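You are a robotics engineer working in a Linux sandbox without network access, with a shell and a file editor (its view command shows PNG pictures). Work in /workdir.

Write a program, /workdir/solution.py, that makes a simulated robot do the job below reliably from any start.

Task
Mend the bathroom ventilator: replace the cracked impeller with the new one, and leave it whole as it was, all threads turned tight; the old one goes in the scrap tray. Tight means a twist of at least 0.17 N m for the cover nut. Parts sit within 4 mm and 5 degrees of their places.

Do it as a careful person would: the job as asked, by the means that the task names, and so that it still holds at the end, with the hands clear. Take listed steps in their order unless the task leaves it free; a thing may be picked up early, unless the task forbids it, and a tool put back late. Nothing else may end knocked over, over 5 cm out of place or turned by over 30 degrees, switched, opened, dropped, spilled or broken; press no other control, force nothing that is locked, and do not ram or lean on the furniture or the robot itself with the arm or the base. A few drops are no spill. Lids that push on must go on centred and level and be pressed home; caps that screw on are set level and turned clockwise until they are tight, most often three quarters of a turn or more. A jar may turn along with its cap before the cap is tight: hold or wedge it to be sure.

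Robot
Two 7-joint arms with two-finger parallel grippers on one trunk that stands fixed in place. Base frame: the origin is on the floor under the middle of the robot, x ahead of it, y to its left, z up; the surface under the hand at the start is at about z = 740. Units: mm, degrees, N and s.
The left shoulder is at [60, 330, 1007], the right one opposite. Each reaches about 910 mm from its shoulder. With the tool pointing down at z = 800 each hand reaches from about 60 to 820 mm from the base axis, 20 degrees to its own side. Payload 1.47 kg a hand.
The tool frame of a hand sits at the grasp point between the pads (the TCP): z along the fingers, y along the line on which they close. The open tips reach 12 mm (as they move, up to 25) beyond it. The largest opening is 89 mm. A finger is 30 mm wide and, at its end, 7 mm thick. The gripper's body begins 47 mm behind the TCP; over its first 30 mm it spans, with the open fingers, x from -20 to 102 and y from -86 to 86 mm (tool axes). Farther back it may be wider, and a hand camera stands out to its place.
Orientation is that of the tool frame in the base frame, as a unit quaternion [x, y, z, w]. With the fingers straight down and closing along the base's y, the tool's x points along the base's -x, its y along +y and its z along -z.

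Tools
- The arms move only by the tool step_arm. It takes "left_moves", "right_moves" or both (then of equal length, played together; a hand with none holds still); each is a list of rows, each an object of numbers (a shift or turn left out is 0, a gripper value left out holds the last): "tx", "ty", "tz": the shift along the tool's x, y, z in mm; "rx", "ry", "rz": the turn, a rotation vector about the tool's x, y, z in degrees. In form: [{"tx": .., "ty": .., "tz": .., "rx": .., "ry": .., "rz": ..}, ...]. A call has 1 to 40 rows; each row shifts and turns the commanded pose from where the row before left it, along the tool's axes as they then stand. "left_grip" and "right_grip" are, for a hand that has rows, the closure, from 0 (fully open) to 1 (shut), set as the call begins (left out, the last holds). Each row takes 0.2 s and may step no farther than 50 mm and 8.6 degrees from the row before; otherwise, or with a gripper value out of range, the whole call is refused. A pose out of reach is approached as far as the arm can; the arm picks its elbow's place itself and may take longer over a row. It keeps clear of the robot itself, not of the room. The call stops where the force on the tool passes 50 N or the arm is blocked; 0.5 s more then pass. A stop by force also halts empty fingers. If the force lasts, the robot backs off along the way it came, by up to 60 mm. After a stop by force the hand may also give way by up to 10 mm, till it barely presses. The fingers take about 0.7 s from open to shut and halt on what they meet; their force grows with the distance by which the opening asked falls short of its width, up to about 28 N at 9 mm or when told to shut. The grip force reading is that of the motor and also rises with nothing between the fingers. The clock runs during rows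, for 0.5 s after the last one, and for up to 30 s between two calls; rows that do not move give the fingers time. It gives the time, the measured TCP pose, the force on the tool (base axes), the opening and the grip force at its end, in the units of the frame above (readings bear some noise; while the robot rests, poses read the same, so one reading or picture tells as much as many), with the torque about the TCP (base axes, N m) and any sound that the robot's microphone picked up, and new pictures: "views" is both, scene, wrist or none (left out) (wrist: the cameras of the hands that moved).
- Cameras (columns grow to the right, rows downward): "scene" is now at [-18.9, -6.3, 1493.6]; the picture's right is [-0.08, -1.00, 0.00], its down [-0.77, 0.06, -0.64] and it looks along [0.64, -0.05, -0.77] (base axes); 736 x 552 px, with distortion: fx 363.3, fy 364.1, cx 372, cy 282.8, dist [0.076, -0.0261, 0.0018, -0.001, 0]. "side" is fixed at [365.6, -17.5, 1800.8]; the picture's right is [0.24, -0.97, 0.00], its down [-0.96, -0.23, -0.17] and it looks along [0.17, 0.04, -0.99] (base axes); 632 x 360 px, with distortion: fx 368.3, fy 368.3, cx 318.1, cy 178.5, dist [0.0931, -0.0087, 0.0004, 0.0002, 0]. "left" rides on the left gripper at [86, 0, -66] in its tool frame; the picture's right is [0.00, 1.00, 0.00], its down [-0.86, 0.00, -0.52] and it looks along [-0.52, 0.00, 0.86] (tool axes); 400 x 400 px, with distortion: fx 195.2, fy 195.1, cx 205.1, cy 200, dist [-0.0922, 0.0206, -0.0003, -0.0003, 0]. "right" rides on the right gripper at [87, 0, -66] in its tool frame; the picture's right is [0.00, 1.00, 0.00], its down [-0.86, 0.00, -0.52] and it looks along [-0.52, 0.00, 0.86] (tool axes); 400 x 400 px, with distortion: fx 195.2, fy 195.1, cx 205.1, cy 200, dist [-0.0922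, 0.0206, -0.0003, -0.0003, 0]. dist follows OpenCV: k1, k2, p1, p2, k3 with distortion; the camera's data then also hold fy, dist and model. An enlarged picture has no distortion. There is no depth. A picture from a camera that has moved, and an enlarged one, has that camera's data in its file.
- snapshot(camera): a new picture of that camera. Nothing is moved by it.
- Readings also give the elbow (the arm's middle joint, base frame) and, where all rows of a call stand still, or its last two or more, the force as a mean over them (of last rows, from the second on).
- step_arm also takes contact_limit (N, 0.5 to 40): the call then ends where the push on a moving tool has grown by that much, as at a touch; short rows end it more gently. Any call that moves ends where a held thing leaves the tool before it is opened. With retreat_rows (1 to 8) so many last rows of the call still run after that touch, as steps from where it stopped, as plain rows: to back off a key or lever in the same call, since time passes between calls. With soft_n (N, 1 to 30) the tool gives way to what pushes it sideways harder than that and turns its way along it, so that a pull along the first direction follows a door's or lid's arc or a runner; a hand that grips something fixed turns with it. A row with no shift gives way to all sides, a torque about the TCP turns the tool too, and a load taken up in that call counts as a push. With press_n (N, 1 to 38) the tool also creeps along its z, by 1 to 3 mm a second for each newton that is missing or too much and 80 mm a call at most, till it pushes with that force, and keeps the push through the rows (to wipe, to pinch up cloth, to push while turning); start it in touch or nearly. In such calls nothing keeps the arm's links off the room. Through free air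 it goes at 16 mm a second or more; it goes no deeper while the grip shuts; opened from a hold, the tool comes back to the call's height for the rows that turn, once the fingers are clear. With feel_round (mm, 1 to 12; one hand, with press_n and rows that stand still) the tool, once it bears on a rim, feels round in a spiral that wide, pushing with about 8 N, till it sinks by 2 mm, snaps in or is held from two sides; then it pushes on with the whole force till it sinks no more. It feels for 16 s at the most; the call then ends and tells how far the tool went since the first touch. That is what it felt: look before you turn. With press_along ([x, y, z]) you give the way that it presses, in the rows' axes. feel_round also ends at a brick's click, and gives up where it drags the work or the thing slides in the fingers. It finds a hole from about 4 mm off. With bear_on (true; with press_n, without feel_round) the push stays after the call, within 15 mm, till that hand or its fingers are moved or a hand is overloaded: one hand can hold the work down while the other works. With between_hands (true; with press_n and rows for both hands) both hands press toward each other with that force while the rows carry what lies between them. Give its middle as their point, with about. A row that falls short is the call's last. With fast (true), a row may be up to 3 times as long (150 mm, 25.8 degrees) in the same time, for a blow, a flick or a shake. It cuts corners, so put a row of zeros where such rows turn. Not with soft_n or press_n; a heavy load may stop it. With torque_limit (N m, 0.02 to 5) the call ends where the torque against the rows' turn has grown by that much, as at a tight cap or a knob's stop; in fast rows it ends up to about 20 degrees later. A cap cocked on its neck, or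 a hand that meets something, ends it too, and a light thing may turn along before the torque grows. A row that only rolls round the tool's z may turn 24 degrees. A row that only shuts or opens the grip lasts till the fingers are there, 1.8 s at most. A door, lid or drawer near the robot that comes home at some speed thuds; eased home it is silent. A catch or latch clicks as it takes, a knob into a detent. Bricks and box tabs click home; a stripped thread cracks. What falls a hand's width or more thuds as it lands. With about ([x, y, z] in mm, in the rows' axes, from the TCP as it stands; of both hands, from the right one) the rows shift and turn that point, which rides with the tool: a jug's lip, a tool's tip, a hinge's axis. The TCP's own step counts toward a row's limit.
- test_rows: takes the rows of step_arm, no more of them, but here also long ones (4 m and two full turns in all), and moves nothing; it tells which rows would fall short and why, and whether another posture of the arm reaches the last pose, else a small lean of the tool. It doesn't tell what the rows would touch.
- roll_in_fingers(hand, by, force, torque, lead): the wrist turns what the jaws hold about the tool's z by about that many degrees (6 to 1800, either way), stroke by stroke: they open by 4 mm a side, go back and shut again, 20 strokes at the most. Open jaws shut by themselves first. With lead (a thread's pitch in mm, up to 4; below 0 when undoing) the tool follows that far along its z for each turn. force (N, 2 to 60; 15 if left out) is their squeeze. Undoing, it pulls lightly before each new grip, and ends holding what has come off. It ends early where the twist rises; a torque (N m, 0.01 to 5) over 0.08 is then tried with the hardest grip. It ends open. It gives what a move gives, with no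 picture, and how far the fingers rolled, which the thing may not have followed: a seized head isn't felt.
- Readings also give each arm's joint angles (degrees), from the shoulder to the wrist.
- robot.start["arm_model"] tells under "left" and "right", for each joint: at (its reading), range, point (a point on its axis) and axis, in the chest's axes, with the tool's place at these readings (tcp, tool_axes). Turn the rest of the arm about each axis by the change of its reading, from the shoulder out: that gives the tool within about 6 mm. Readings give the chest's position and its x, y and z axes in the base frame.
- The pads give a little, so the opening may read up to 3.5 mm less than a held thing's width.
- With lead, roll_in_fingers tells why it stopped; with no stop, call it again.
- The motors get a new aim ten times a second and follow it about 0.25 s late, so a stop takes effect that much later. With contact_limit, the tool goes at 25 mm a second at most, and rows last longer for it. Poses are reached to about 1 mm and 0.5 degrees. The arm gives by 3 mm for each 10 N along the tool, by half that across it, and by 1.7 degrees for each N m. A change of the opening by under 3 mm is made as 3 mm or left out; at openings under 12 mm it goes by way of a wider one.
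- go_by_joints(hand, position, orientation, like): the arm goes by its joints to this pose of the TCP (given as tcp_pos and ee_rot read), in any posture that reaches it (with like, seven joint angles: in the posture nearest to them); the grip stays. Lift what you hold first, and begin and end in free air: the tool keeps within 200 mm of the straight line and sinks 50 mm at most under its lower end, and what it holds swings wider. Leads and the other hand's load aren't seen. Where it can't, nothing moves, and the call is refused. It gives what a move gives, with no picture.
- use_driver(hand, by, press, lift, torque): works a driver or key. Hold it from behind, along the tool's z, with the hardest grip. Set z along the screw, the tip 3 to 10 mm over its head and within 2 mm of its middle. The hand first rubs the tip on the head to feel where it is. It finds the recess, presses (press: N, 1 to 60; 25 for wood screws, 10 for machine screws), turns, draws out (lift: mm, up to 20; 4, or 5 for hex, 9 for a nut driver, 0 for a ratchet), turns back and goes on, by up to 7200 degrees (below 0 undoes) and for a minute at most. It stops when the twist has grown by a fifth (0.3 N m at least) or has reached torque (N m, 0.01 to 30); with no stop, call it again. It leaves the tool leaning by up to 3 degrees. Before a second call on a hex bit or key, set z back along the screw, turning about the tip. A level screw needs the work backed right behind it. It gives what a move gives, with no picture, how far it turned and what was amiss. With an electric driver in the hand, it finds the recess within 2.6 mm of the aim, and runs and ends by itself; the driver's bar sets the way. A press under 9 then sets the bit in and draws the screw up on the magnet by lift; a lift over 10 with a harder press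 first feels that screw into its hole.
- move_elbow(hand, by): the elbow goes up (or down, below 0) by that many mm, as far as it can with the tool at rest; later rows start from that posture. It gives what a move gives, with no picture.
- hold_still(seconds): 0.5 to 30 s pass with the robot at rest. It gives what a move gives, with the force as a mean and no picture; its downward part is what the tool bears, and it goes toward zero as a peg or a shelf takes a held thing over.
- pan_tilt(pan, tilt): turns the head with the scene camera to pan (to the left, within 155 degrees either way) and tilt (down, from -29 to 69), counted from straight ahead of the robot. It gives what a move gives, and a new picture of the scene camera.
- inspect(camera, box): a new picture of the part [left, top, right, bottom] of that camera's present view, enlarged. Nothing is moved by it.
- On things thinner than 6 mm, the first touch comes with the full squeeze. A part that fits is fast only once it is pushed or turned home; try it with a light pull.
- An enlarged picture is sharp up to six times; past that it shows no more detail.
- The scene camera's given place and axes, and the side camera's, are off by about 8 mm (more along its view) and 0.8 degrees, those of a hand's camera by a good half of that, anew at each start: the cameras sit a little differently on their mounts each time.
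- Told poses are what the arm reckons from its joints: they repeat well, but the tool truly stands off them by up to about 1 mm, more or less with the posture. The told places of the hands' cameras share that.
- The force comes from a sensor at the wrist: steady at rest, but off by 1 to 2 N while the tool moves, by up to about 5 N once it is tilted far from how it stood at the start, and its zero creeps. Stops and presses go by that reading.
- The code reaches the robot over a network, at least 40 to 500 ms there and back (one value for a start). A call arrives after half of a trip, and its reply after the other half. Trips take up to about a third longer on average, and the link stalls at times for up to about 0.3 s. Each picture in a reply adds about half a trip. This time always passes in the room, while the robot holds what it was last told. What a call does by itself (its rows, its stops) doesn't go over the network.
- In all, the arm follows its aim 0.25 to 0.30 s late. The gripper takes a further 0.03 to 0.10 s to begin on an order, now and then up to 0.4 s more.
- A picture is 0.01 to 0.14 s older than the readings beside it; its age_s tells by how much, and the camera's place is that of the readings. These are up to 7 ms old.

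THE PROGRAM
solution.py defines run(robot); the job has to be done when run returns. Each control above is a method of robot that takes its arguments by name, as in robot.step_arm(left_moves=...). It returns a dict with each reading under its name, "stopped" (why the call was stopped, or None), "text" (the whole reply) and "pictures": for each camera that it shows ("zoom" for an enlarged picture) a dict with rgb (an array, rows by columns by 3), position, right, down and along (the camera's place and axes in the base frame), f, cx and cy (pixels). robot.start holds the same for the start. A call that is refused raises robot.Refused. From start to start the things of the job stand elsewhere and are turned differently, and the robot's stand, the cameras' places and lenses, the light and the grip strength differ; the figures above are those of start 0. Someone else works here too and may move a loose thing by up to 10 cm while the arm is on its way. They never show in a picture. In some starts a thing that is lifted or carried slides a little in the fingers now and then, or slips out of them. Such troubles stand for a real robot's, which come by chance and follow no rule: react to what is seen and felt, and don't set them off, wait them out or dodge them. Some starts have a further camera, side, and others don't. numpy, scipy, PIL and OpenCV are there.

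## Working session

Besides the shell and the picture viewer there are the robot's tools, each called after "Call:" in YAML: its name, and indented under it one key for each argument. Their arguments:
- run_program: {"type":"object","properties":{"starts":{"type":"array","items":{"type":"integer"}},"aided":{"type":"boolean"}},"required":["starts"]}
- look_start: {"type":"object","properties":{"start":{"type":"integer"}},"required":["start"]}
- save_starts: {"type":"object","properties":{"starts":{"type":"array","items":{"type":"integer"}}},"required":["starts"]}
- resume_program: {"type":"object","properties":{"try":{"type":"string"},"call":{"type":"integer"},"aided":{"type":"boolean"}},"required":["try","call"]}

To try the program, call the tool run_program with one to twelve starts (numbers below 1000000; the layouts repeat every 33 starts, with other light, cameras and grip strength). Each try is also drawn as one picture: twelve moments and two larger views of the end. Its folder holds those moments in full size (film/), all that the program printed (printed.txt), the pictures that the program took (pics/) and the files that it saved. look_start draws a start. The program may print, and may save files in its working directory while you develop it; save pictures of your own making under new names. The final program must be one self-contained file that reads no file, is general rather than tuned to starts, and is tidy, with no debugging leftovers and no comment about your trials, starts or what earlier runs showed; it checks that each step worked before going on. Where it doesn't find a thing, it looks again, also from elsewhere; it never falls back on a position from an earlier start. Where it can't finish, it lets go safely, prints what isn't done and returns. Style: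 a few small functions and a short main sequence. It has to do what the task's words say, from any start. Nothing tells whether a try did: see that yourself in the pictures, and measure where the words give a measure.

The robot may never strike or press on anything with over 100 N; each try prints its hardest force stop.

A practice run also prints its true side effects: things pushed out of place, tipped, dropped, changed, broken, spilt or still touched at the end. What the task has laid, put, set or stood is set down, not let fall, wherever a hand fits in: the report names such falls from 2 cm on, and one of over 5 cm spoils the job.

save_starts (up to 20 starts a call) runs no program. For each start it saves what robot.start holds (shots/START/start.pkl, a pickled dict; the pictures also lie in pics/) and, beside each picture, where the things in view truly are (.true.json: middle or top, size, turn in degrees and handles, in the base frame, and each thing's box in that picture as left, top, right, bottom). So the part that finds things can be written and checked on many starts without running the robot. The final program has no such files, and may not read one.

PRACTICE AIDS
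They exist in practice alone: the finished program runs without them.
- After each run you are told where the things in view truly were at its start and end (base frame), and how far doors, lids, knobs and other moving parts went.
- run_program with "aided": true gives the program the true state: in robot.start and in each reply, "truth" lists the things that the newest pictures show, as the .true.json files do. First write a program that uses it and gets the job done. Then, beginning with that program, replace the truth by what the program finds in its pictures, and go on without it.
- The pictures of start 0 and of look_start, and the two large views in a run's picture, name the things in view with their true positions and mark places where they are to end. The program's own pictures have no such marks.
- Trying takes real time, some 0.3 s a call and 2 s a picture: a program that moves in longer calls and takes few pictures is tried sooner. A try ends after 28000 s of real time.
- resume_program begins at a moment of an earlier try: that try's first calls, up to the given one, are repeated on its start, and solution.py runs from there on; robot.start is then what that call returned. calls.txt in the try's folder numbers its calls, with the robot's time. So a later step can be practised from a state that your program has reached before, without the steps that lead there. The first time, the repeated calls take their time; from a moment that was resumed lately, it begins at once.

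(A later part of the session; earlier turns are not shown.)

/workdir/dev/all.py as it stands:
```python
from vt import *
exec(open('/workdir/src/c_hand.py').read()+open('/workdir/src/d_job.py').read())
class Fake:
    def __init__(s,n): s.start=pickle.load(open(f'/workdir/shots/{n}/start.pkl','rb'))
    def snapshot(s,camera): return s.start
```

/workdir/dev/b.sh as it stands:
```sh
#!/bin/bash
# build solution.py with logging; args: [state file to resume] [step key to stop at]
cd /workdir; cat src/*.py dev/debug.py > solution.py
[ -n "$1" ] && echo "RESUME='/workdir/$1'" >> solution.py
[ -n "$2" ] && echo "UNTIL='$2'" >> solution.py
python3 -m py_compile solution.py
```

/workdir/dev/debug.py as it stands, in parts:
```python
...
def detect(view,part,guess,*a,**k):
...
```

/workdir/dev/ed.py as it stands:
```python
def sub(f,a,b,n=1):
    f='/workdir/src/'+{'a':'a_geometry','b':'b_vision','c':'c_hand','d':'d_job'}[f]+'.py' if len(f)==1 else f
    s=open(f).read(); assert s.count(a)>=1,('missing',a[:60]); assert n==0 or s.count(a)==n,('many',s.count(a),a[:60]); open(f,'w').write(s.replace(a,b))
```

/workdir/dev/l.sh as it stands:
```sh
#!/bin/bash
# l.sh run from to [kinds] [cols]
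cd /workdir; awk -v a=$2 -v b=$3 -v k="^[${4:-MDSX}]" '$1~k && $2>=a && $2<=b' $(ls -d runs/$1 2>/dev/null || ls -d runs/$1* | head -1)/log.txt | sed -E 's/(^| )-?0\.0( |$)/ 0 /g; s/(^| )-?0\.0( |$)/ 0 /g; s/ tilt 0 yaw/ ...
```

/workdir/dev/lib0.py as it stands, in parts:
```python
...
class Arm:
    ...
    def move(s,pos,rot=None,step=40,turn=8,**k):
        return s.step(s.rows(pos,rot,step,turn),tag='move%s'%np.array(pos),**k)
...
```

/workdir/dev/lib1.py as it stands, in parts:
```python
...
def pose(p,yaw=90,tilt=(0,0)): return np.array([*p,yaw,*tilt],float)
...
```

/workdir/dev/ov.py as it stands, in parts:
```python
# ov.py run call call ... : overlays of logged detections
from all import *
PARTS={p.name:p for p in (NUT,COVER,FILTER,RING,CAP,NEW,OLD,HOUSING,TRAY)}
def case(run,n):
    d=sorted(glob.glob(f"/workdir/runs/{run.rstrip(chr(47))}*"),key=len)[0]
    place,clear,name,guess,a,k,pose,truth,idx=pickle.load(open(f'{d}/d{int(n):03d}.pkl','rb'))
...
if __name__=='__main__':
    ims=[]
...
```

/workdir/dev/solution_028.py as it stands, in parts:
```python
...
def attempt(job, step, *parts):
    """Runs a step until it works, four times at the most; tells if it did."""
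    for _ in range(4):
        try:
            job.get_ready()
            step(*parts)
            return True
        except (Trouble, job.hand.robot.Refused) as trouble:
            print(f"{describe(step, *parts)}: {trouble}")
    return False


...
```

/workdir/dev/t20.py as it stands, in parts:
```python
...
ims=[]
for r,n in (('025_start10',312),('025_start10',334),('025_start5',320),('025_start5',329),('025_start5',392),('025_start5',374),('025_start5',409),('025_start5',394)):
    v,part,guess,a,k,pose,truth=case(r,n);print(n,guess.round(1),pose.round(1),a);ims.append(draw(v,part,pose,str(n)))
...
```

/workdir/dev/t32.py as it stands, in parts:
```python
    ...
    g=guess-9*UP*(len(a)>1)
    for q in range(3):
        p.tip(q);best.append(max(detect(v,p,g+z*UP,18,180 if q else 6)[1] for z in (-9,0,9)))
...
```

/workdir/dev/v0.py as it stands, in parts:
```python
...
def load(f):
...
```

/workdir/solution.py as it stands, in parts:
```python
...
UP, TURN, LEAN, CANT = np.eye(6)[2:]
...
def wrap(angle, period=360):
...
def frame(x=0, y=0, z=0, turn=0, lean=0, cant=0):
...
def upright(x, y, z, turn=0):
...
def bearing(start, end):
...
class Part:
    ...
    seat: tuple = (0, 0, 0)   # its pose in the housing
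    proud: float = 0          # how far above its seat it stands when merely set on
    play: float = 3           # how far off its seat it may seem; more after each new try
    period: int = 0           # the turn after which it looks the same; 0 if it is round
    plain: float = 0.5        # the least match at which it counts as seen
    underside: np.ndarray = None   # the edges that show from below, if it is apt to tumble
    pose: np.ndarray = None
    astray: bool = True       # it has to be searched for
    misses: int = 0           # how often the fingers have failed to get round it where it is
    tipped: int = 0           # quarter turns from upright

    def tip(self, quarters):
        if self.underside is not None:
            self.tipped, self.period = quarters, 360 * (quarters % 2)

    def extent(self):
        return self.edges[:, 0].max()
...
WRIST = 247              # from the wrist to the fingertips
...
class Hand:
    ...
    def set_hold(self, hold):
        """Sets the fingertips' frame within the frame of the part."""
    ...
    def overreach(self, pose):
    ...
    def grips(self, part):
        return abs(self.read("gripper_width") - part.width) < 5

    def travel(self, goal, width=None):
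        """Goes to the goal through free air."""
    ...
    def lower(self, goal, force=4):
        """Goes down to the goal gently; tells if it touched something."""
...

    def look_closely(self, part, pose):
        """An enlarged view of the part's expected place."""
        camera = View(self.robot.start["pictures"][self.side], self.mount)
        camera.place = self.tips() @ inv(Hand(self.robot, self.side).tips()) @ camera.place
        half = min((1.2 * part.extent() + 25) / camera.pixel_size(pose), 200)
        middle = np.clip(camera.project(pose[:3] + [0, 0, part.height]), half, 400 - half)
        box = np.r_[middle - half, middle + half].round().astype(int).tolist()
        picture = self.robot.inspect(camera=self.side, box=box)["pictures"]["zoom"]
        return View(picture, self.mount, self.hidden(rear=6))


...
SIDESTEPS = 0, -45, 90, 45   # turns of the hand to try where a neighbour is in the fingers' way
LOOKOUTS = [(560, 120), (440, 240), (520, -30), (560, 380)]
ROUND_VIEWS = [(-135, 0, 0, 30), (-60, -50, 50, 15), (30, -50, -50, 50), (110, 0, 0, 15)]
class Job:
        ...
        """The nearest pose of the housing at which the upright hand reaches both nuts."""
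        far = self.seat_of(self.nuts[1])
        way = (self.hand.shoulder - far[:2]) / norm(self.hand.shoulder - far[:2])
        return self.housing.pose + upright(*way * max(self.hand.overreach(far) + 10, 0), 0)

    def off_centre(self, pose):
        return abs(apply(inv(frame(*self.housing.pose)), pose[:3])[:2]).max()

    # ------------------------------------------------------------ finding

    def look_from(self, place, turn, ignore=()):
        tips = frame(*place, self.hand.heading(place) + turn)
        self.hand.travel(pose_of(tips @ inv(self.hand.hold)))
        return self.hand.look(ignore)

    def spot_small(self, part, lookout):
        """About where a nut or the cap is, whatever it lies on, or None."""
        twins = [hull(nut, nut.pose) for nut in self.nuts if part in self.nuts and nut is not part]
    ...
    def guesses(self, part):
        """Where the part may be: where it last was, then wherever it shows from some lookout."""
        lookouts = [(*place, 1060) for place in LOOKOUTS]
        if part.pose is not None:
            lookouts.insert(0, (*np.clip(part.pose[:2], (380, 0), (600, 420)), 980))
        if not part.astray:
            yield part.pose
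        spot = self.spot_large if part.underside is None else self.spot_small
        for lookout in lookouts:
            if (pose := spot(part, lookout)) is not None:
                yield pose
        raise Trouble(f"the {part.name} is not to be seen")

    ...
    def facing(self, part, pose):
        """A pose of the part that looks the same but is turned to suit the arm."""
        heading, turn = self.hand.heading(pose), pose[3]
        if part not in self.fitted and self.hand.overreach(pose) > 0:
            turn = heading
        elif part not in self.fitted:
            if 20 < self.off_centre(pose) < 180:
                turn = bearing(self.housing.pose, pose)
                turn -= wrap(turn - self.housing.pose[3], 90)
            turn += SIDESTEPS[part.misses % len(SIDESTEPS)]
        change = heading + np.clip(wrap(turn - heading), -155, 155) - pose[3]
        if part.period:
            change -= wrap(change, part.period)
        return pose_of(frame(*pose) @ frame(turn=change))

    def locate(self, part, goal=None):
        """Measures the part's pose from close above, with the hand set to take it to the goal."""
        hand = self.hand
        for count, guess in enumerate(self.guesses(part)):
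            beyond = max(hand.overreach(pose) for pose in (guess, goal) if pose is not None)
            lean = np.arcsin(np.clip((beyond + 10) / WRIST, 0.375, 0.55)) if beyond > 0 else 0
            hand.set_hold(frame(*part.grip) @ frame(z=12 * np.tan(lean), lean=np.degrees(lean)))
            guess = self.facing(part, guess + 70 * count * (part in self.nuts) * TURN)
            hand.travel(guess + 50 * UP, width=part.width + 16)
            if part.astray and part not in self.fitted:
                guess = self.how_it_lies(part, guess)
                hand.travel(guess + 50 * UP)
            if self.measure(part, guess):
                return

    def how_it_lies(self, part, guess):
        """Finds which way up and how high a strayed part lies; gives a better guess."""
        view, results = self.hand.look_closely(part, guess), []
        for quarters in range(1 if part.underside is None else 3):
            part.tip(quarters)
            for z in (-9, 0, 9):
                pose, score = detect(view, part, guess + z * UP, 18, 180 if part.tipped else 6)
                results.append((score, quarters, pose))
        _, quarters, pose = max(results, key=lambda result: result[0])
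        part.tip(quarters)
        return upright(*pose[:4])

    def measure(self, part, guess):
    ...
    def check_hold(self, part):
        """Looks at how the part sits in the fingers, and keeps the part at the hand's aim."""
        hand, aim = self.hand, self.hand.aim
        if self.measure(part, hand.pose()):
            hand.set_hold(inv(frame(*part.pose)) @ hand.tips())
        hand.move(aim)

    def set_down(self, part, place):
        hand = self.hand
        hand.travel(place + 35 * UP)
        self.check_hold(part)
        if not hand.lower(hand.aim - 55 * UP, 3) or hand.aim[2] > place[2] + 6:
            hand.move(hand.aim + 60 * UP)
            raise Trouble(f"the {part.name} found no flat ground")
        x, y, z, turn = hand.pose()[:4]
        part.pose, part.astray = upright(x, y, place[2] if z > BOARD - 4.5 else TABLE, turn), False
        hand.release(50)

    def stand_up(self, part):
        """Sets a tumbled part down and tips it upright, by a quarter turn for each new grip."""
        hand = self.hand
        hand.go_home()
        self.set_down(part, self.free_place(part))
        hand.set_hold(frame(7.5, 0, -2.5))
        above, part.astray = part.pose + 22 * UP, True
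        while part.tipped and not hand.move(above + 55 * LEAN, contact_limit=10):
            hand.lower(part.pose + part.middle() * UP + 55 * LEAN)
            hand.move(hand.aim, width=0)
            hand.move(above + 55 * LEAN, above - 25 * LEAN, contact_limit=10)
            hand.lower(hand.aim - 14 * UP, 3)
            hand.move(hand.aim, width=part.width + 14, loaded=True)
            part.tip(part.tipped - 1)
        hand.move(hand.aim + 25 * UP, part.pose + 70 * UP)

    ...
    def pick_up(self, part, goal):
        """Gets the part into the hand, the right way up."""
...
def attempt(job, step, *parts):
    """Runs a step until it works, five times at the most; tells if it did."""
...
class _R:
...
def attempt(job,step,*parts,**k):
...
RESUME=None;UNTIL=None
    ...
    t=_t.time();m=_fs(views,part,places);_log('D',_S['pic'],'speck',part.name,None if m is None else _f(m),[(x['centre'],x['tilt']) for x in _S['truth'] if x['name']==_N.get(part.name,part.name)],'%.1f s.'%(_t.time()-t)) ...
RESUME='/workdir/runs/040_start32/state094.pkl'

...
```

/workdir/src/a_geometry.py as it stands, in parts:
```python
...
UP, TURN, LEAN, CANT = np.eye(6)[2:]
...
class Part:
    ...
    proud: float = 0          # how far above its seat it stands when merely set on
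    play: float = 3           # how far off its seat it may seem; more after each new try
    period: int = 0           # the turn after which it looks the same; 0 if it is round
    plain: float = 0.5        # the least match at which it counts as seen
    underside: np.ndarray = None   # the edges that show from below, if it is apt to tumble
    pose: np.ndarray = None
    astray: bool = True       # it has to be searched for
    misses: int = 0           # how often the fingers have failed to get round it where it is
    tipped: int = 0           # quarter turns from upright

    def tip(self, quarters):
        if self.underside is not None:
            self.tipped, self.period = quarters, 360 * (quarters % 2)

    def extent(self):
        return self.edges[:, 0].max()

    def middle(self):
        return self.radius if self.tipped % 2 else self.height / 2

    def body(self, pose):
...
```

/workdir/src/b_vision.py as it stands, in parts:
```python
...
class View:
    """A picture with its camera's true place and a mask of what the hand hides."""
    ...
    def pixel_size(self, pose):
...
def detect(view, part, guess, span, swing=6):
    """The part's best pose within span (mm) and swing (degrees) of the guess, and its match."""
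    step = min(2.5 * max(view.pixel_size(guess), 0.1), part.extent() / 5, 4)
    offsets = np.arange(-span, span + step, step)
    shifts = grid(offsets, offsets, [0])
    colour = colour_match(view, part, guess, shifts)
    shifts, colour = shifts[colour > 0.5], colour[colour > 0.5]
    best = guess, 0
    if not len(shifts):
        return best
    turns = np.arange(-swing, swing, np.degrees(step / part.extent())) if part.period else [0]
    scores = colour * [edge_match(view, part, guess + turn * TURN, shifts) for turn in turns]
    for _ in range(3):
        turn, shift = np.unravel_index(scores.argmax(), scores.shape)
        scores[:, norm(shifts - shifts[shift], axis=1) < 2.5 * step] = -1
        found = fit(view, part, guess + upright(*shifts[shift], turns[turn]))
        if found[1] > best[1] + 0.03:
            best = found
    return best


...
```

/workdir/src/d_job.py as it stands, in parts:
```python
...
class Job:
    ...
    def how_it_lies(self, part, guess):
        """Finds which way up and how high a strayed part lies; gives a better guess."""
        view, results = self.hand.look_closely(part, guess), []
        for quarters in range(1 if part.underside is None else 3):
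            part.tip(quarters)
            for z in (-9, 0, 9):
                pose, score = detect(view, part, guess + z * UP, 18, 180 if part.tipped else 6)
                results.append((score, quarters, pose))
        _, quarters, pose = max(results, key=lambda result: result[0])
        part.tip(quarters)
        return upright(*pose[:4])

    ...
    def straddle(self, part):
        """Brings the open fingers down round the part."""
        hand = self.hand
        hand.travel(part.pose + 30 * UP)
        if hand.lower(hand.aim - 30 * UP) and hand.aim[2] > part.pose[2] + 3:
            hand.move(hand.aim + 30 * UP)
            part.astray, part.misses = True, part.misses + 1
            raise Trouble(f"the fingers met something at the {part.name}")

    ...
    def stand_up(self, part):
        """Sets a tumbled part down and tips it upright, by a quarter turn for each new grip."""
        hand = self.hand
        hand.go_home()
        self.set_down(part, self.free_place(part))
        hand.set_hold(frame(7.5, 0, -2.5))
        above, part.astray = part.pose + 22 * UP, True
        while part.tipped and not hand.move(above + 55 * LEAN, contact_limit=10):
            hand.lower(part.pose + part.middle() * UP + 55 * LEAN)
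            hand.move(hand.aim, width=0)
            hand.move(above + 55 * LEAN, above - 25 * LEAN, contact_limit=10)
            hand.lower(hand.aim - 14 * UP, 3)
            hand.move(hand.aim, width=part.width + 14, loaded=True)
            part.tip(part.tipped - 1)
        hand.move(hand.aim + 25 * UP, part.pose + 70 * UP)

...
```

View /workdir/pics/s.png

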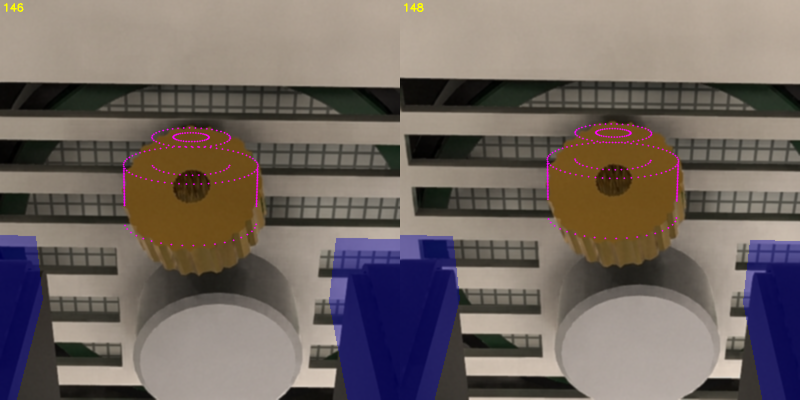

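```bash
cd /workdir/dev && PYTHONPATH=$PYTHONPATH:. python - <<'E'
from ed import *
sub('a','''    tipped: int = 0           # quarter turns from upright''','''    tipped: float = 0         # quarter turns from upright''')
sub('a','''quarters, 360 * (quarters % 2)''','''quarters, 360 * (quarters % 2 > 0)''')
sub('a','''        return self.radius if self.tipped % 2 else self.height / 2
''','''        return np.interp(abs(self.tipped - 1), (0.5, 1), (self.radius, self.height / 2))
''')
sub('d','''        for quarters in range(1 if part.underside is None else 3):
''','''        for quarters in [0] if part.underside is None else np.arange(7) / 3:
''')
sub('d','''                results.append((score, quarters, pose))''','''                results.append((score - 0.1 * (quarters % 1 > 0), quarters, pose))''')
sub('d','''        while part.tipped and not hand.move(''','''        while part.tipped in (1, 2) and not hand.move(''')
sub('d','''hand.aim[2] > part.pose[2] + 3:
            hand.move(hand.aim + 30 * UP)''','''hand.aim[2] > part.pose[2] + 3 + 2 * part.misses:
            hand.move(hand.aim + 30 * UP)''')
sub('d','''        for _ in range(3):
            if self.hand.part is not part:''','''        for _ in range(4):
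            if self.hand.part is not part:''')
E
sed -i 's/for q in range(3):/for q in np.arange(7)\/3:/; s/C={.023/C={"041_start32":(146,148),\x27023/' t32.py; time PYTHONPATH=$PYTHONPATH:. python t32.py
```

```text
Still running in the background as job /tmp/bash_jobs.1000/0323a55dbf1e (pid 2619).
```

```bash
cat /tmp/bash_jobs.1000/0323a55dbf1e/stdout; kill -- -$(cat /tmp/bash_jobs.1000/0323a55dbf1e/pid); cd /workdir/dev && cat > t32.py <<'E'
from ov import *
from multiprocessing import Pool
C={"041_start32":(146,148),'023_start9':(223,250,333,346),'024_start7':(250,),'025_start5':(396,),'025_start6':(376,),'027_start15':(364,),'029_start23':(119,132,153),'040_start32':(138,),'040_start502':(134,150,163)}
K=float(sys.argv[1])
def one(c):
    r,n=c
    place,clear,name,guess,a,k,pose,truth,idx=pickle.load(open(f'/workdir/runs/{r}/d{n:03d}.pkl','rb'))
    d=dict(idx[1]);im=cv2.imdecode(idx[0],1);N=int(im.shape[0]/K);s=N/im.shape[0]
    d.update(rgb=cv2.resize(im,(N,N),interpolation=cv2.INTER_AREA),f=d['f']*s,cx=(d['cx']+.5)*s-.5,cy=(d['cy']+.5)*s-.5)
    v=View(d,np.zeros(6));v.place=place;v.clear=cv2.resize(cv2.imdecode(clear,0),(N,N))
    p=replace(PARTS[name.replace('near ','').replace('far ','')]);best=[];t=time.time()
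    g=guess-9*UP*(len(a)>1)
    for q in np.arange(7)/3:
        p.tip(q);best.append(max(detect(v,p,g+z*UP,10,180 if q else 6)[1] for z in (-8,0,8)))
    T=sorted([x for x in truth if x['name']==p.name],key=lambda x:norm(x['centre']-g[:3]))[:1]
    print(r[9:],n,p.name[-3:],np.array(best),[x['tilt'] for x in T],'%.2f %.0fs'%(v.pixel_size(g),time.time()-t),flush=True)
Pool(2).map(one,[(r,n) for r in C for n in C[r]])
E
PYTHONPATH=$PYTHONPATH:. timeout 550 python t32.py 2.5
```

```text
9 250 nut [0.6  0.53 0.53 0.44 0.52 0.5  0.75] [180] 0.50 10s
32 146 nut [0.72 0.68 0.73 0.4  0.42 0.42 0.29] [60] 0.50 11s
9 333 cap [0.6  0.59 0.63 0.83 0.51 0.46 0.49] [90] 0.48 10s
32 148 nut [0.7  0.7  0.76 0.44 0.39 0.51 0.31] [60] 0.50 11s
9 346 cap [0.48 0.41 0.51 0.88 0.62 0.47 0.46] [90] 0.50 11s
9 223 nut [0.86 0.54 0.53 0.52 0.47 0.51 0.47] [1] 0.52 11s
7 250 cap [0.9  0.63 0.59 0.6  0.52 0.61 0.54] [0] 0.49 10s
15 364 nut [0.87 0.63 0.49 0.46 0.47 0.53 0.46] [0] 0.49 10s
5 396 nut [0.72 0.44 0.41 0.38 0.36 0.44 0.38] [0] 0.50 12s
23 119 nut [0.63 0.58 0.55 0.45 0.49 0.55 0.86] [180] 0.50 11s
6 376 nut [0.86 0.54 0.46 0.51 0.42 0.52 0.48] [0] 0.50 11s
23 132 nut [0.53 0.48 0.54 0.37 0.39 0.43 0.72] [180] 0.52 10s
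502 150 nut [0.61 0.71 0.57 0.56 0.48 0.56 0.81] [180] 0.50 10s
23 153 nut [0.87 0.58 0.51 0.5  0.44 0.51 0.47] [0] 0.50 10s
32 138 nut [0.13 0.23 0.37 0.29 0.3  0.18 0.14] [0] 0.50 6s
502 163 nut [0.58 0.5  0.46 0.57 0.39 0.47 0.75] [180] 0.52 13s
502 134 nut [0.88 0.55 0.5  0.5  0.43 0.49 0.5 ] [0] 0.50 11s
```

```bash
cd /workdir/dev && PYTHONPATH=$PYTHONPATH:. python - <<'E'
from ed import *
sub('a','''    def tip(self, quarters):
        if self.underside is not None:
            self.tipped, self.period = quarters, 360 * (quarters % 2 > 0)
''','''    def tumbles(self):
        return self.underside is not None

    def tip(self, quarters):
        if self.tumbles():
            self.tipped, self.period = quarters, 360 * (quarters % 2 > 0)
''')
sub('d','''        view, results = self.hand.look_closely(part, guess), []
        for quarters in [0] if part.underside is None else np.arange(7) / 3:
''','''        view, results = self.hand.look_closely(part, guess, 85 if part.tumbles() else 25), []
        for quarters in np.arange(7 if part.tumbles() else 1) / 3:
''')
sub('d','''(score - 0.1 * (quarters % 1 > 0), quarters, pose)''','''(score, quarters, pose)''')
sub('d','''self.spot_large if part.underside is None else self.spot_small''','''self.spot_small if part.tumbles() else self.spot_large''')
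sub('c','''    def look_closely(self, part, pose):''','''    def look_closely(self, part, pose, margin=25):''')
sub('c','''(1.2 * part.extent() + 25)''','''(1.2 * part.extent() + margin)''')
E
cd ..
cat > dev/exp_slip.py <<'E'

def run(robot):
    _S['resume']=_p.load(open(RESUME,'rb'));_S['n']=128;_S['resume']['key']='prep'
    job=Job(_R(robot));nut=job.nuts[1];h=job.hand;h.shut=True
    def prep(): job.fitted.discard(nut);nut.pose,nut.astray=upright(639,122,884,56),True
    attempt(job,prep)
    print('slip',attempt(job,job.take_off,nut))
    def drop(part):
        job.pick_up(part,part.pose);h.travel(W[0]);h.part=None;h.move(h.aim,width=45);part.pose,part.astray=h.aim,True
    for w in (upright(612,112,884,56),upright(716,110,884,-30),upright(590,80,900,56)):
        W=[w];attempt(job,drop,nut);print(w[:2],attempt(job,job.take_off,nut))
E
dev/b.sh runs/040_start32/state094.pkl; cat dev/exp_slip.py >> solution.py
```

```text
(no output)
```

Call:
resume_program:
  try: "040_start32"
  call: 128
  aided: true

```text
start 32: the program crashed; ended at 340 s after 19 calls; force stops 0; side effects: none; picture: runs/042_start32/film.png
truly, at the start (base frame, mm): new impeller middle [502.0, 98.0, 762.0], turned -166.0 degrees; inlet ring middle [645.0, 90.0, 814.0], turned -90.0 degrees; dust filter middle [645.0, 90.0, 829.0], turned -90.0 degrees; louvred cover middle [645.0, 90.0, 836.0], turned -90.0 degrees; cover nut middle [586.0, 149.0, 855.0], turned -90.0 degrees; cover nut middle [704.0, 31.0, 855.0], turned -90.0 degrees; scrap top [555.0, -250.0, 753.0], turned -90.0 degrees; scrap tray middle [555.0, -250.0, 762.0], turned -90.0 degrees; letter flap of flat 7 middle [512.0, -496.0, 1040.0], turned to -0.0 degrees (shut 0.0, open 80.0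); letter box door of flat 7 middle [512.0, -496.0, 1007.0], turned to 0.0 degrees (shut 0.0, open 88.0); letter box door of flat 5 middle [512.0, -496.0, 1132.0], turned to 0.0 degrees (shut 0.0, open 88.0); letter box lock of flat 5 middle [412.0, -510.0, 1115.0], turned to 0.0 degrees (shut 0.0, open 90.0); letter box lock of flat 7 middle [412.0, -510.0, 990.0], turned to 0.0 degrees (shut 0.0, open 90.0); letter flap of flat 8 middle [242.0, -496.0, 1040.0], turned to -0.0 degrees (shut 0.0, open 80.0); letter box door of flat 8 middle [242.0, -496.0, 1007.0], turned to 0.0 degrees (shut 0.0, open 88.0); letter box door of flat 6 middle [242.0, -496.0, 1132.0], turned to 0.0 degrees (shut 0.0, open 88.0)
truly, at the end (base frame, mm): new impeller middle [707.0, 285.0, 762.0], turned 59.0 degrees; inlet ring middle [626.0, 99.0, 814.0], turned -90.0 degrees; dust filter middle [626.0, 99.0, 829.0], turned -90.0 degrees; louvred cover middle [625.0, 99.0, 836.0], turned -90.0 degrees; cover nut middle [610.0, 284.0, 757.0], turned -7.0 degrees; cover nut middle [659.0, 103.0, 857.0], turned -95.0 degrees; scrap top [555.0, -250.0, 753.0], turned -90.0 degrees; ventilator housing middle [626.0, 93.0, 807.0], turned -90.0 degrees; work board middle [615.0, 90.0, 744.0], turned -90.0 degrees; letter box door of flat 8 middle [242.0, -496.0, 1007.0], turned to 0.0 degrees (shut 0.0, open 88.0); letter flap of flat 8 middle [242.0, -496.0, 1040.0], turned to -0.0 degrees (shut 0.0, open 80.0); leaflet middle [890.0, 79.0, 873.0], turned -89.0 degrees; letter box lock of flat 7 middle [412.0, -510.0, 990.0], turned to 0.0 degrees (shut 0.0, open 90.0); letter box door of flat 6 middle [242.0, -496.0, 1132.0], turned to 0.0 degrees (shut 0.0, open 88.0); letter box lock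 of flat 5 middle [412.0, -510.0, 1115.0], turned to 0.0 degrees (shut 0.0, open 90.0); letter flap of flat 6 middle [242.0, -496.0, 1165.0], turned to -0.0 degrees (shut 0.0, open 80.0)
truly, parts that move: letter flap of flat 7 turns from 0 (shut) to 80 (open) degrees: -0 at the start, -0 to -0 on the way, -0 at the end; letter box door of flat 7 turns from 0 (shut) to 88 (open) degrees: 0 at the start, 0 to 0 on the way, 0 at the end; letter box door of flat 5 turns from 0 (shut) to 88 (open) degrees: 0 at the start, 0 to 0 on the way, 0 at the end; letter box lock of flat 5 turns from 0 (shut) to 90 (open) degrees: 0 at the start, 0 to 0 on the way, 0 at the end; letter box lock of flat 7 turns from 0 (shut) to 90 (open) degrees: 0 at the start, 0 to 0 on the way, 0 at the end; letter flap of flat 8 turns from 0 (shut) to 80 (open) degrees: -0 at the start, -0 to -0 on the way, -0 at the end; letter box door of flat 8 turns from 0 (shut) to 88 (open) degrees: 0 at the start, 0 to 0 on the way, 0 at the end; letter box door of flat 6 turns from 0 (shut) to 88 (open) degrees: 0 at the start, 0 to 0 on the way, 0 at the end
Traceback (most recent call last):
  File "solution.py", line 1091, in run
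    print('slip',attempt(job,job.take_off,nut))
                 ~~~~~~~^^^^^^^^^^^^^^^^^^^^^^
  File "solution.py", line 1074, in attempt
    return _attempt(job,w,*parts,**k)
  File "solution.py", line 996, in attempt
    step(*parts)
    ~~~~^^^^^^^^
  File "solution.py", line 1071, in w
    try: step(*a)
         ~~~~^^^^
  File "solution.py", line 947, in take_off
    self.pick_up(part, place)
    ~~~~~~~~~~~~^^^^^^^^^^^^^
  File "solution.py", line 904, in pick_up
    self.take(part, goal)
    ~~~~~~~~~^^^^^^^^^^^^
  File "solution.py", line 917, in take
    self.locate(part, goal)
    ~~~~~~~~~~~^^^^^^^^^^^^
  File "solution.py", line 673, in locate
    guess = self.how_it_lies(part, guess)
  File "solution.py", line 684, in how_it_lies
    pose, score = detect(view, part, guess + z * UP, 18, 180 if part.tipped else 6)
                  ~~~~~~^^^^^^^^^^^^^^^^^^^^^^^^^^^^^^^^^^^^^^^^^^^^^^^^^^^^^^^^^^^
  File "solution.py", line 1049, in detect
    _log('D',_S['pic'],part.name+'*'*part.tipped,'%.2f'%score,_f(pose),'|d',_f(pose-guess),'|free',_f(refine(view,part,pose)-pose) if score else '',tr,'%.1fs'%t)
                                 ~~~^~~~~~~~~~~~
TypeError: can't multiply sequence by non-int of type 'numpy.float64'
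```

```bash
cd /workdir && sed -i "s/part.name+'\*'\*part.tipped/part.name+('*%.0f'%(90*part.tipped) if part.tipped else '')/" dev/debug.py && dev/b.sh runs/040_start32/state094.pkl; cat dev/exp_slip.py >> solution.py; grep -c "90\*part.tipped" solution.py
```

```text
1
```

Call:
resume_program:
  try: "040_start32"
  call: 128
  aided: true

```text
start 32: the program ran to its end; ended at 1341 s after 423 calls; force stops 0; side effects: xf cover is still touched; picture: runs/043_start32/film.png
truly, at the start (base frame, mm): new impeller middle [502.0, 98.0, 762.0], turned -166.0 degrees; inlet ring middle [645.0, 90.0, 814.0], turned -90.0 degrees; dust filter middle [645.0, 90.0, 829.0], turned -90.0 degrees; louvred cover middle [645.0, 90.0, 836.0], turned -90.0 degrees; cover nut middle [586.0, 149.0, 855.0], turned -90.0 degrees; cover nut middle [704.0, 31.0, 855.0], turned -90.0 degrees; scrap top [555.0, -250.0, 753.0], turned -90.0 degrees; scrap tray middle [555.0, -250.0, 762.0], turned -90.0 degrees; letter flap of flat 7 middle [512.0, -496.0, 1040.0], turned to -0.0 degrees (shut 0.0, open 80.0); letter box door of flat 7 middle [512.0, -496.0, 1007.0], turned to 0.0 degrees (shut 0.0, open 88.0); letter box door of flat 5 middle [512.0, -496.0, 1132.0], turned to 0.0 degrees (shut 0.0, open 88.0); letter box lock of flat 5 middle [412.0, -510.0, 1115.0], turned to 0.0 degrees (shut 0.0, open 90.0); letter box lock of flat 7 middle [412.0, -510.0, 990.0], turned to 0.0 degrees (shut 0.0, open 90.0); letter flap of flat 8 middle [242.0, -496.0, 1040.0], turned to -0.0 degrees (shut 0.0, open 80.0); letter box door of flat 8 middle [242.0, -496.0, 1007.0], turned to 0.0 degrees (shut 0.0, open 88.0); letter box door of flat 6 middle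 [242.0, -496.0, 1132.0], turned to 0.0 degrees (shut 0.0, open 88.0)
truly, at the end (base frame, mm): new impeller middle [708.0, 285.0, 762.0], turned 59.0 degrees; inlet ring middle [624.0, 99.0, 814.0], turned -90.0 degrees; dust filter middle [625.0, 100.0, 829.0], turned -91.0 degrees; louvred cover middle [623.0, 100.0, 836.0], turned -90.0 degrees; cover nut middle [610.0, 284.0, 757.0], turned -7.0 degrees; cover nut middle [717.0, 108.0, 757.0], turned 37.0 degrees; scrap top [555.0, -250.0, 753.0], turned -90.0 degrees; ventilator housing middle [624.0, 93.0, 807.0], turned -90.0 degrees; work board middle [615.0, 90.0, 744.0], turned -90.0 degrees; leaflet middle [890.0, 79.0, 873.0], turned -89.0 degrees; letter box door of flat 8 middle [242.0, -496.0, 1007.0], turned to 0.0 degrees (shut 0.0, open 88.0); letter flap of flat 8 middle [242.0, -496.0, 1040.0], turned to -0.0 degrees (shut 0.0, open 80.0); letter box lock of flat 7 middle [412.0, -510.0, 990.0], turned to 0.0 degrees (shut 0.0, open 90.0); letter box door of flat 6 middle [242.0, -496.0, 1132.0], turned to 0.0 degrees (shut 0.0, open 88.0); letter box lock of flat 5 middle [412.0, -510.0, 1115.0], turned to 0.0 degrees (shut 0.0, open 90.0); letter flap of flat 6 middle [242.0, -496.0, 1165.0], turned to -0.0 degrees (shut 0.0, open 80.0)
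truly, parts that move: letter flap of flat 7 turns from 0 (shut) to 80 (open) degrees: -0 at the start, -0 to -0 on the way, -0 at the end; letter box door of flat 7 turns from 0 (shut) to 88 (open) degrees: 0 at the start, 0 to 0 on the way, 0 at the end; letter box door of flat 5 turns from 0 (shut) to 88 (open) degrees: 0 at the start, 0 to 0 on the way, 0 at the end; letter box lock of flat 5 turns from 0 (shut) to 90 (open) degrees: 0 at the start, 0 to 0 on the way, 0 at the end; letter box lock of flat 7 turns from 0 (shut) to 90 (open) degrees: 0 at the start, 0 to 0 on the way, 0 at the end; letter flap of flat 8 turns from 0 (shut) to 80 (open) degrees: -0 at the start, -0 to -0 on the way, -0 at the end; letter box door of flat 8 turns from 0 (shut) to 88 (open) degrees: 0 at the start, 0 to 0 on the way, 0 at the end; letter box door of flat 6 turns from 0 (shut) to 88 (open) degrees: 0 at the start, 0 to 0 on the way, 0 at the end
take off far cover nut: the far cover nut found no flat ground
take off far cover nut: the far cover nut found no flat ground
take off far cover nut: the far cover nut found no flat ground
take off far cover nut: the far cover nut found no flat ground
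take off far cover nut: the far cover nut found no flat ground
slip False
drop far cover nut: the far cover nut found no flat ground
drop far cover nut: the far cover nut found no flat ground
drop far cover nut: the far cover nut found no flat ground
drop far cover nut: the far cover nut found no flat ground
drop far cover nut: the far cover nut found no flat ground
take off far cover nut: the far cover nut slipped out of the fingers
[612. 112.] True
take off far cover nut: the fingers met something at the far cover nut
take off far cover nut: the left hand did not get to [720. 110. 803.]
take off far cover nut: the left hand did not get to [721. 110. 802.]
take off far cover nut: the left hand did not get to [720. 110. 803.]
take off far cover nut: the left hand did not get to [720. 110. 802.]
[716. 110.] False
drop far cover nut: the left hand did not get to [720. 110. 803.]
drop far cover nut: the left hand did not get to [720. 110. 803.]
drop far cover nut: the left hand did not get to [720. 110. 802.]
drop far cover nut: the left hand did not get to [720. 110. 801.]
drop far cover nut: the left hand did not get to [720. 110. 802.]
take off far cover nut: the left hand did not get to [720. 110. 803.]
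take off far cover nut: the left hand did not get to [720. 110. 803.]
take off far cover nut: the left hand did not get to [720. 110. 804.]
take off far cover nut: the left hand did not get to [720. 110. 802.]
take off far cover nut: the left hand did not get to [720. 110. 802.]
[590.  80.] False
```

```bash
cd /workdir; f=runs/043_start32/log.txt; grep -E "^[X]" $f | awk '{print $2}' | tr '\n' ' '; echo; S='s/\|d .*\|free[^|]*//; s/far cover //; s/\|T [-0-9.]* //'; dev/l.sh 043_start32 147 163 MDX 220 | sed -E "$S" | cut -c1-130 | grep -v "^15[2-7]l travel"; n=$(grep "^X.*met something" $f | awk '{print $2}'); echo; grep speck $f | cut -c1-135 | head -4;  dev/l.sh 043_start32 $((n-4)) $n MDX 220 | sed -E "$S" | cut -c1-130; m=$(grep "^X.*did not get" $f | head -1 | awk '{print $2}'); dev/l.sh 043_start32 $((m-3)) $m M 220 | sed -E "$S" | cut -c1-170
```

```text
162 173 184 195 206 215 224 233 242 251 252 349 363 378 393 408 423 436 449 462 475 490 505 520 535 550 
147l travel @ 656.8 103.7 892.3 -170.6 0.2 0.2 |e -1.2 0.3 -0.7 0.2 |F 0.3 -0.7 -0.1 |w 40.8 
D 148 nut*60 0.51 660.3 104.1 843.0 -171.5 0 0 |true 659 103 857 tilt 60 yaw -95.0 err 1.3 1.1 -1.5
149l travel @ 660.7 104.0 873.7 -171.4 -0.1 -0.1 |e 0.5 -0.1 0.7 0.1 |F 0.1 -0.6 -0.3 |w 40.8 
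150l lower @ 660.9 103.4 844.6 -171.4 0 0.3 |e 0.6 -0.6 1.6 0.1 |F 0.2 -0.5 1.7 |w 40.8 
151l grasp @ 661.1 105.5 845.6 -171.4 -0.5 -0.2 |e 0.8 1.5 2.6 0.1 |F 0.3 1.2 5.8 |w 24.8 
152l lift @ 660.5 104.4 866.8 -171.4 -0.2 -0.2 |e 0.2 0.3 -1.2 0.1 |F 0.2 -0.5 -0.6 |w 24.8 
153l lift @ 659.6 103.7 884.0 -171.4 0.1 0.2 |e -0.7 -0.4 0 0.1 |F 0 -0.8 -0.4 |w 24.8 
158l travel @ 402.4 99.5 785.2 89.8 0.2 -0.3 |e 1.3 0.3 1.2 -0.2 |F 0.4 -0.1 -0.5 |w 24.8 
D 159 nut*60 0.24 417.6 96.2 789.1 93.8 9.7 0.8 |true 402 101 797 tilt 62 yaw 164.0 err 15.9 -6.9 4.5
D 159 nut*60 0.27 418.3 84.2 779.2 89.8 0.2 -0.3 |true 402 101 797 tilt 62 yaw 164.0 err 16.2 -16.9 -5.3
D 159 nut*60 0.37 416.8 111.4 802.1 89.0 1.6 2.5 |true 402 101 797 tilt 62 yaw 164.0 err 15.3 10.0 17.5
D 159 nut*60 0.31 419.3 95.0 785.5 94.5 3.0 -6.7 |true 402 101 797 tilt 62 yaw 164.0 err 15.9 -6.7 0.9
D 159 nut*60 0.30 418.0 94.7 785.2 91.0 4.2 -0.3 |true 402 101 797 tilt 62 yaw 164.0 err 15.9 -7.2 0.7
D 159 nut*60 0.25 418.9 90.2 785.2 93.3 0.2 -4.3 |true 402 101 797 tilt 62 yaw 164.0 err 16.0 -10.9 0.7
D 159 nut*60 0.24 417.2 90.2 785.2 88.6 0.2 3.7 |true 402 101 797 tilt 62 yaw 164.0 err 16.0 -10.8 0.7
160l check_hold @ 400.6 99.4 784.4 89.8 -0.1 0.2 |e -0.5 0.2 0.4 -0.2 |F -0.2 0.2 -0.5 |w 24.8 
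161l lower @ 401.9 98.9 758.1 90.3 -0.2 -0.3 |e 0.8 -0.3 29.1 0.3 |F -0.2 0.1 1.0 |w 24.8 r10 force   
162l set_down @ 401.3 98.7 817.9 90.3 -0.2 -0.3 |e -0.6 -0.2 -0.2 0 |F 0.1 -0.4 -0.4 |w 24.8 
X 162 the nut found no flat ground
163l travel @ 417.4 248.5 1091.3 -167.9 -0.1 -0.3 |e 0.3 -0.7 1.3 -0.2 |F 0 -0.4 -0.1 |w 24.8 

D 144 speck far cover nut 661.0 104.3 854.0 [([610.0, 284.0, 757.0], 0), ([659.0, 103.0, 857.0], 60)] 0.8 s.
D 266 speck far cover nut 214.6 166.0 746.0 [([610.0, 284.0, 757.0], 0), ([221.0, 167.0, 752.0], 90)] 0.6 s.
D 302 speck far cover nut 400.2 102.6 752.2 [([610.0, 284.0, 757.0], 0), ([400.0, 102.0, 748.0], 0)] 0.8 s.
D 342 speck far cover nut 720.4 109.3 764.0 [([610.0, 284.0, 757.0], 0), ([717.0, 108.0, 757.0], 0)] 0.8 s.
345l travel @ 717.5 109.4 799.7 0 -0.1 0 |e 0.4 0.4 0.1 -0.2 |F 0.2 -0.7 0.1 |w 40.5 
D 346 nut 0.67 717.3 108.7 749.6 0.2 0 0 |true 717 108 757 yaw 37.0 err 0.3 0.7 0.6
347l travel @ 717.4 108.8 779.3 0.3 0.2 0 |e 0.1 0.1 -0.3 0.2 |F 0.2 -0.2 0.1 |w 40.5 
348l lower @ 717.5 108.8 773.9 0.3 0.2 0 |e 0.2 0.1 24.3 0.2 |F 0.5 -0.3 0.3 |w 40.5 r5 force  w 
349l straddle @ 717.5 108.7 803.4 0.3 0.2 -0.1 |e 0 -0.1 -0.5 0 |F 0.2 -0.5 0.1 |w 40.5 
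X 349 the fingers met something at the nut
360l travel @ 600.6 109.6 980.2 127.9 -0.2 -0.1 |e 0.6 0.9 0.2 0.2 |F 0.4 -0.4 0 |w 40.5 
362l travel @ 720.9 108.9 808.0 -45.2 0 -0.4 |e 0.9 -1.3 5.0 -0.3 |F 1.9 -1.0 7.8 |w 44.3 
363l travel @ 721.3 109.0 808.4 -44.9 0.6 0 |e 1.3 -1.2 5.4 -0.1 |F 1.5 -0.9 12.9 |w 44.3 
```

```bash
cd /workdir/dev && PYTHONPATH=$PYTHONPATH:. python - <<'E'
from ed import *
sub('d','''    # ------------------------------------------------------------ finding
''','''    def cramped(self, part, pose):
        """Whether a small part is so near the housing's wall that the hand fits one way only."""
        return part.tumbles() and 75 < self.off_centre(pose) < 140

    # ------------------------------------------------------------ finding
''')
sub('d','''        if part not in self.fitted and self.hand.overreach(pose) > 0:
            turn = heading
        elif part not in self.fitted:
            if 20 < self.off_centre(pose) < 180:
                turn = bearing(self.housing.pose, pose)
                turn -= wrap(turn - self.housing.pose[3], 90)
            turn += SIDESTEPS[part.misses % len(SIDESTEPS)]
''','''        outward = bearing(self.housing.pose, pose)
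        outward -= wrap(outward - self.housing.pose[3], 90)
        if self.cramped(part, pose):
            turn = outward
        elif part not in self.fitted and self.hand.overreach(pose) > 0:
            turn = heading
        elif part not in self.fitted:
            turn = outward if 20 < self.off_centre(pose) < 180 else turn
            turn += SIDESTEPS[part.misses % len(SIDESTEPS)]
''')
sub('d','''    def locate(self, part, goal=None):
''','''    def hold_for(self, part, pose, goal):
        """How to hold the part: set out from a near wall, or leaning to reach farther."""
        if self.cramped(part, pose):
            return frame(*part.grip) @ frame(x=10)
        beyond = max(self.hand.overreach(end) for end in (pose, goal) if end is not None)
        lean = np.arcsin(np.clip((beyond + 10) / WRIST, 0.375, 0.55)) if beyond > 0 else 0
        return frame(*part.grip) @ frame(z=12 * np.tan(lean), lean=np.degrees(lean))

    def locate(self, part, goal=None):
''')
sub('d','''            beyond = max(hand.overreach(pose) for pose in (guess, goal) if pose is not None)
            lean = np.arcsin(np.clip((beyond + 10) / WRIST, 0.375, 0.55)) if beyond > 0 else 0
            hand.set_hold(frame(*part.grip) @ frame(z=12 * np.tan(lean), lean=np.degrees(lean)))
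            guess = self.facing(''','''            part.tip(0)
            hand.set_hold(self.hold_for(part, guess, goal))
            guess = self.facing(''')
sub('d','''                guess = self.how_it_lies(part, guess)
''','''                guess = self.how_it_lies(part, guess)
                if part.tipped and (part.misses or self.cramped(part, guess)):
                    part.pose = upright(*guess[:3], hand.aim[3])
                    part.tip(ANYHOW)
                    return
''')
sub('d','''LOOKOUTS = ''','''ANYHOW = 0.5             # the attitude of a tumbled part that is gripped as room allows
LOOKOUTS = ''')
sub('d','''        if self.measure(part, hand.pose()):
''','''        if not part.tipped and self.measure(part, hand.pose()):
''')
sub('d','''        if not hand.lower(hand.aim - 55 * UP, 3) or hand.aim[2] > place[2] + 6:
            hand.move(hand.aim + 60 * UP)
''','''        if not hand.lower(hand.aim - 55 * UP, 3) or hand.aim[2] > place[2] + 6 + 4 * part.misses:
            hand.move(hand.aim + 60 * UP)
            part.misses += 1
''')
sub('a','''# how often the fingers have failed to get round it where it is''','''# how often it could not be gripped or set down since its last lift''')
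sub('c','''- part.width) < 5
''','''- part.width) < (10 if part.tipped else 5)
''')
sub('d','''"""Sets a tumbled part down and tips it upright, by a quarter turn for each new grip."""''','''"""Sets a tumbled part on free ground; if it lies square, tips it up quarter by quarter."""''')
E
cd ..
cat > dev/exp_slip.py <<'E'

def run(robot):
    _S['resume']=_p.load(open(RESUME,'rb'));_S['n']=128;_S['resume']['key']='prep'
    job=Job(_R(robot));nut=job.nuts[1];h=job.hand;h.shut=True
    def prep(): job.fitted.discard(nut);nut.pose,nut.astray=upright(639,122,884,56),True
    attempt(job,prep)
    if not attempt(job,job.take_off,nut): return
    def drop(part):
        job.pick_up(part,part.pose);h.travel(W[0]);h.part=None;h.move(h.aim,width=45);part.pose,part.astray=upright(*h.aim[:4]),True
    for w in (upright(716,110,870,0),upright(600,130,884,56),upright(535,110,800,180)-20*LEAN,upright(640,200,884,180)+55*LEAN):
        W=[w];attempt(job,drop,nut);ok=attempt(job,job.take_off,nut);print(w[:2],ok)
        if not ok: break
E
dev/b.sh runs/040_start32/state094.pkl; cat dev/exp_slip.py >> solution.py; awk 'length>100' src/*.py
```

```text
(no output)
```

Call:
resume_program:
  try: "040_start32"
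  call: 128
  aided: true

```text
start 32: the program ran to its end; ended at 1202 s after 363 calls; force stops 0; side effects: none; picture: runs/044_start32/film.png
truly, at the start (base frame, mm): new impeller middle [502.0, 98.0, 762.0], turned -166.0 degrees; inlet ring middle [645.0, 90.0, 814.0], turned -90.0 degrees; dust filter middle [645.0, 90.0, 829.0], turned -90.0 degrees; louvred cover middle [645.0, 90.0, 836.0], turned -90.0 degrees; cover nut middle [586.0, 149.0, 855.0], turned -90.0 degrees; cover nut middle [704.0, 31.0, 855.0], turned -90.0 degrees; scrap top [555.0, -250.0, 753.0], turned -90.0 degrees; scrap tray middle [555.0, -250.0, 762.0], turned -90.0 degrees; letter flap of flat 7 middle [512.0, -496.0, 1040.0], turned to -0.0 degrees (shut 0.0, open 80.0); letter box door of flat 7 middle [512.0, -496.0, 1007.0], turned to 0.0 degrees (shut 0.0, open 88.0); letter box door of flat 5 middle [512.0, -496.0, 1132.0], turned to 0.0 degrees (shut 0.0, open 88.0); letter box lock of flat 5 middle [412.0, -510.0, 1115.0], turned to 0.0 degrees (shut 0.0, open 90.0); letter box lock of flat 7 middle [412.0, -510.0, 990.0], turned to 0.0 degrees (shut 0.0, open 90.0); letter flap of flat 8 middle [242.0, -496.0, 1040.0], turned to -0.0 degrees (shut 0.0, open 80.0); letter box door of flat 8 middle [242.0, -496.0, 1007.0], turned to 0.0 degrees (shut 0.0, open 88.0); letter box door of flat 6 middle [242.0, -496.0, 1132.0], turned to 0.0 degrees (shut 0.0, open 88.0)
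truly, at the end (base frame, mm): new impeller middle [707.0, 285.0, 762.0], turned 59.0 degrees; inlet ring middle [626.0, 99.0, 814.0], turned -90.0 degrees; dust filter middle [626.0, 99.0, 829.0], turned -90.0 degrees; louvred cover middle [626.0, 98.0, 836.0], turned -90.0 degrees; cover nut middle [610.0, 284.0, 757.0], turned -7.0 degrees; cover nut middle [549.0, 283.0, 757.0], turned 101.0 degrees; scrap top [555.0, -250.0, 753.0], turned -90.0 degrees; ventilator housing middle [626.0, 93.0, 807.0], turned -90.0 degrees; work board middle [615.0, 90.0, 744.0], turned -90.0 degrees; letter box door of flat 8 middle [242.0, -496.0, 1007.0], turned to 0.0 degrees (shut 0.0, open 88.0); letter flap of flat 8 middle [242.0, -496.0, 1040.0], turned to -0.0 degrees (shut 0.0, open 80.0); letter box lock of flat 7 middle [412.0, -510.0, 990.0], turned to 0.0 degrees (shut 0.0, open 90.0); letter box door of flat 6 middle [242.0, -496.0, 1132.0], turned to 0.0 degrees (shut 0.0, open 88.0); letter box lock of flat 5 middle [412.0, -510.0, 1115.0], turned to 0.0 degrees (shut 0.0, open 90.0); letter flap of flat 6 middle [242.0, -496.0, 1165.0], turned to -0.0 degrees (shut 0.0, open 80.0); letter box door of flat 7 middle [512.0, -496.0, 1007.0], turned to 0.0 degrees (shut 0.0, open 88.0)
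truly, parts that move: letter flap of flat 7 turns from 0 (shut) to 80 (open) degrees: -0 at the start, -0 to -0 on the way, -0 at the end; letter box door of flat 7 turns from 0 (shut) to 88 (open) degrees: 0 at the start, 0 to 0 on the way, 0 at the end; letter box door of flat 5 turns from 0 (shut) to 88 (open) degrees: 0 at the start, 0 to 0 on the way, 0 at the end; letter box lock of flat 5 turns from 0 (shut) to 90 (open) degrees: 0 at the start, 0 to 0 on the way, 0 at the end; letter box lock of flat 7 turns from 0 (shut) to 90 (open) degrees: 0 at the start, 0 to 0 on the way, 0 at the end; letter flap of flat 8 turns from 0 (shut) to 80 (open) degrees: -0 at the start, -0 to -0 on the way, -0 at the end; letter box door of flat 8 turns from 0 (shut) to 88 (open) degrees: 0 at the start, 0 to 0 on the way, 0 at the end; letter box door of flat 6 turns from 0 (shut) to 88 (open) degrees: 0 at the start, 0 to 0 on the way, 0 at the end
take off far cover nut: the fingers met something at the far cover nut
take off far cover nut: the fingers met something at the far cover nut
take off far cover nut: the fingers met something at the far cover nut
take off far cover nut: the fingers met something at the far cover nut
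drop far cover nut: the far cover nut slipped out of the fingers
[716. 110.] True
take off far cover nut: the fingers met something at the far cover nut
take off far cover nut: the fingers met something at the far cover nut
take off far cover nut: the fingers met something at the far cover nut
[600. 130.] True
[535. 110.] True
drop far cover nut: the left hand did not get to [640. 200. 884.]
drop far cover nut: the left hand did not get to [640. 200. 884.]
drop far cover nut: the left hand did not get to [640. 200. 884.]
drop far cover nut: the left hand did not get to [640. 200. 884.]
drop far cover nut: the left hand did not get to [640. 200. 884.]
[640. 200.] True
```

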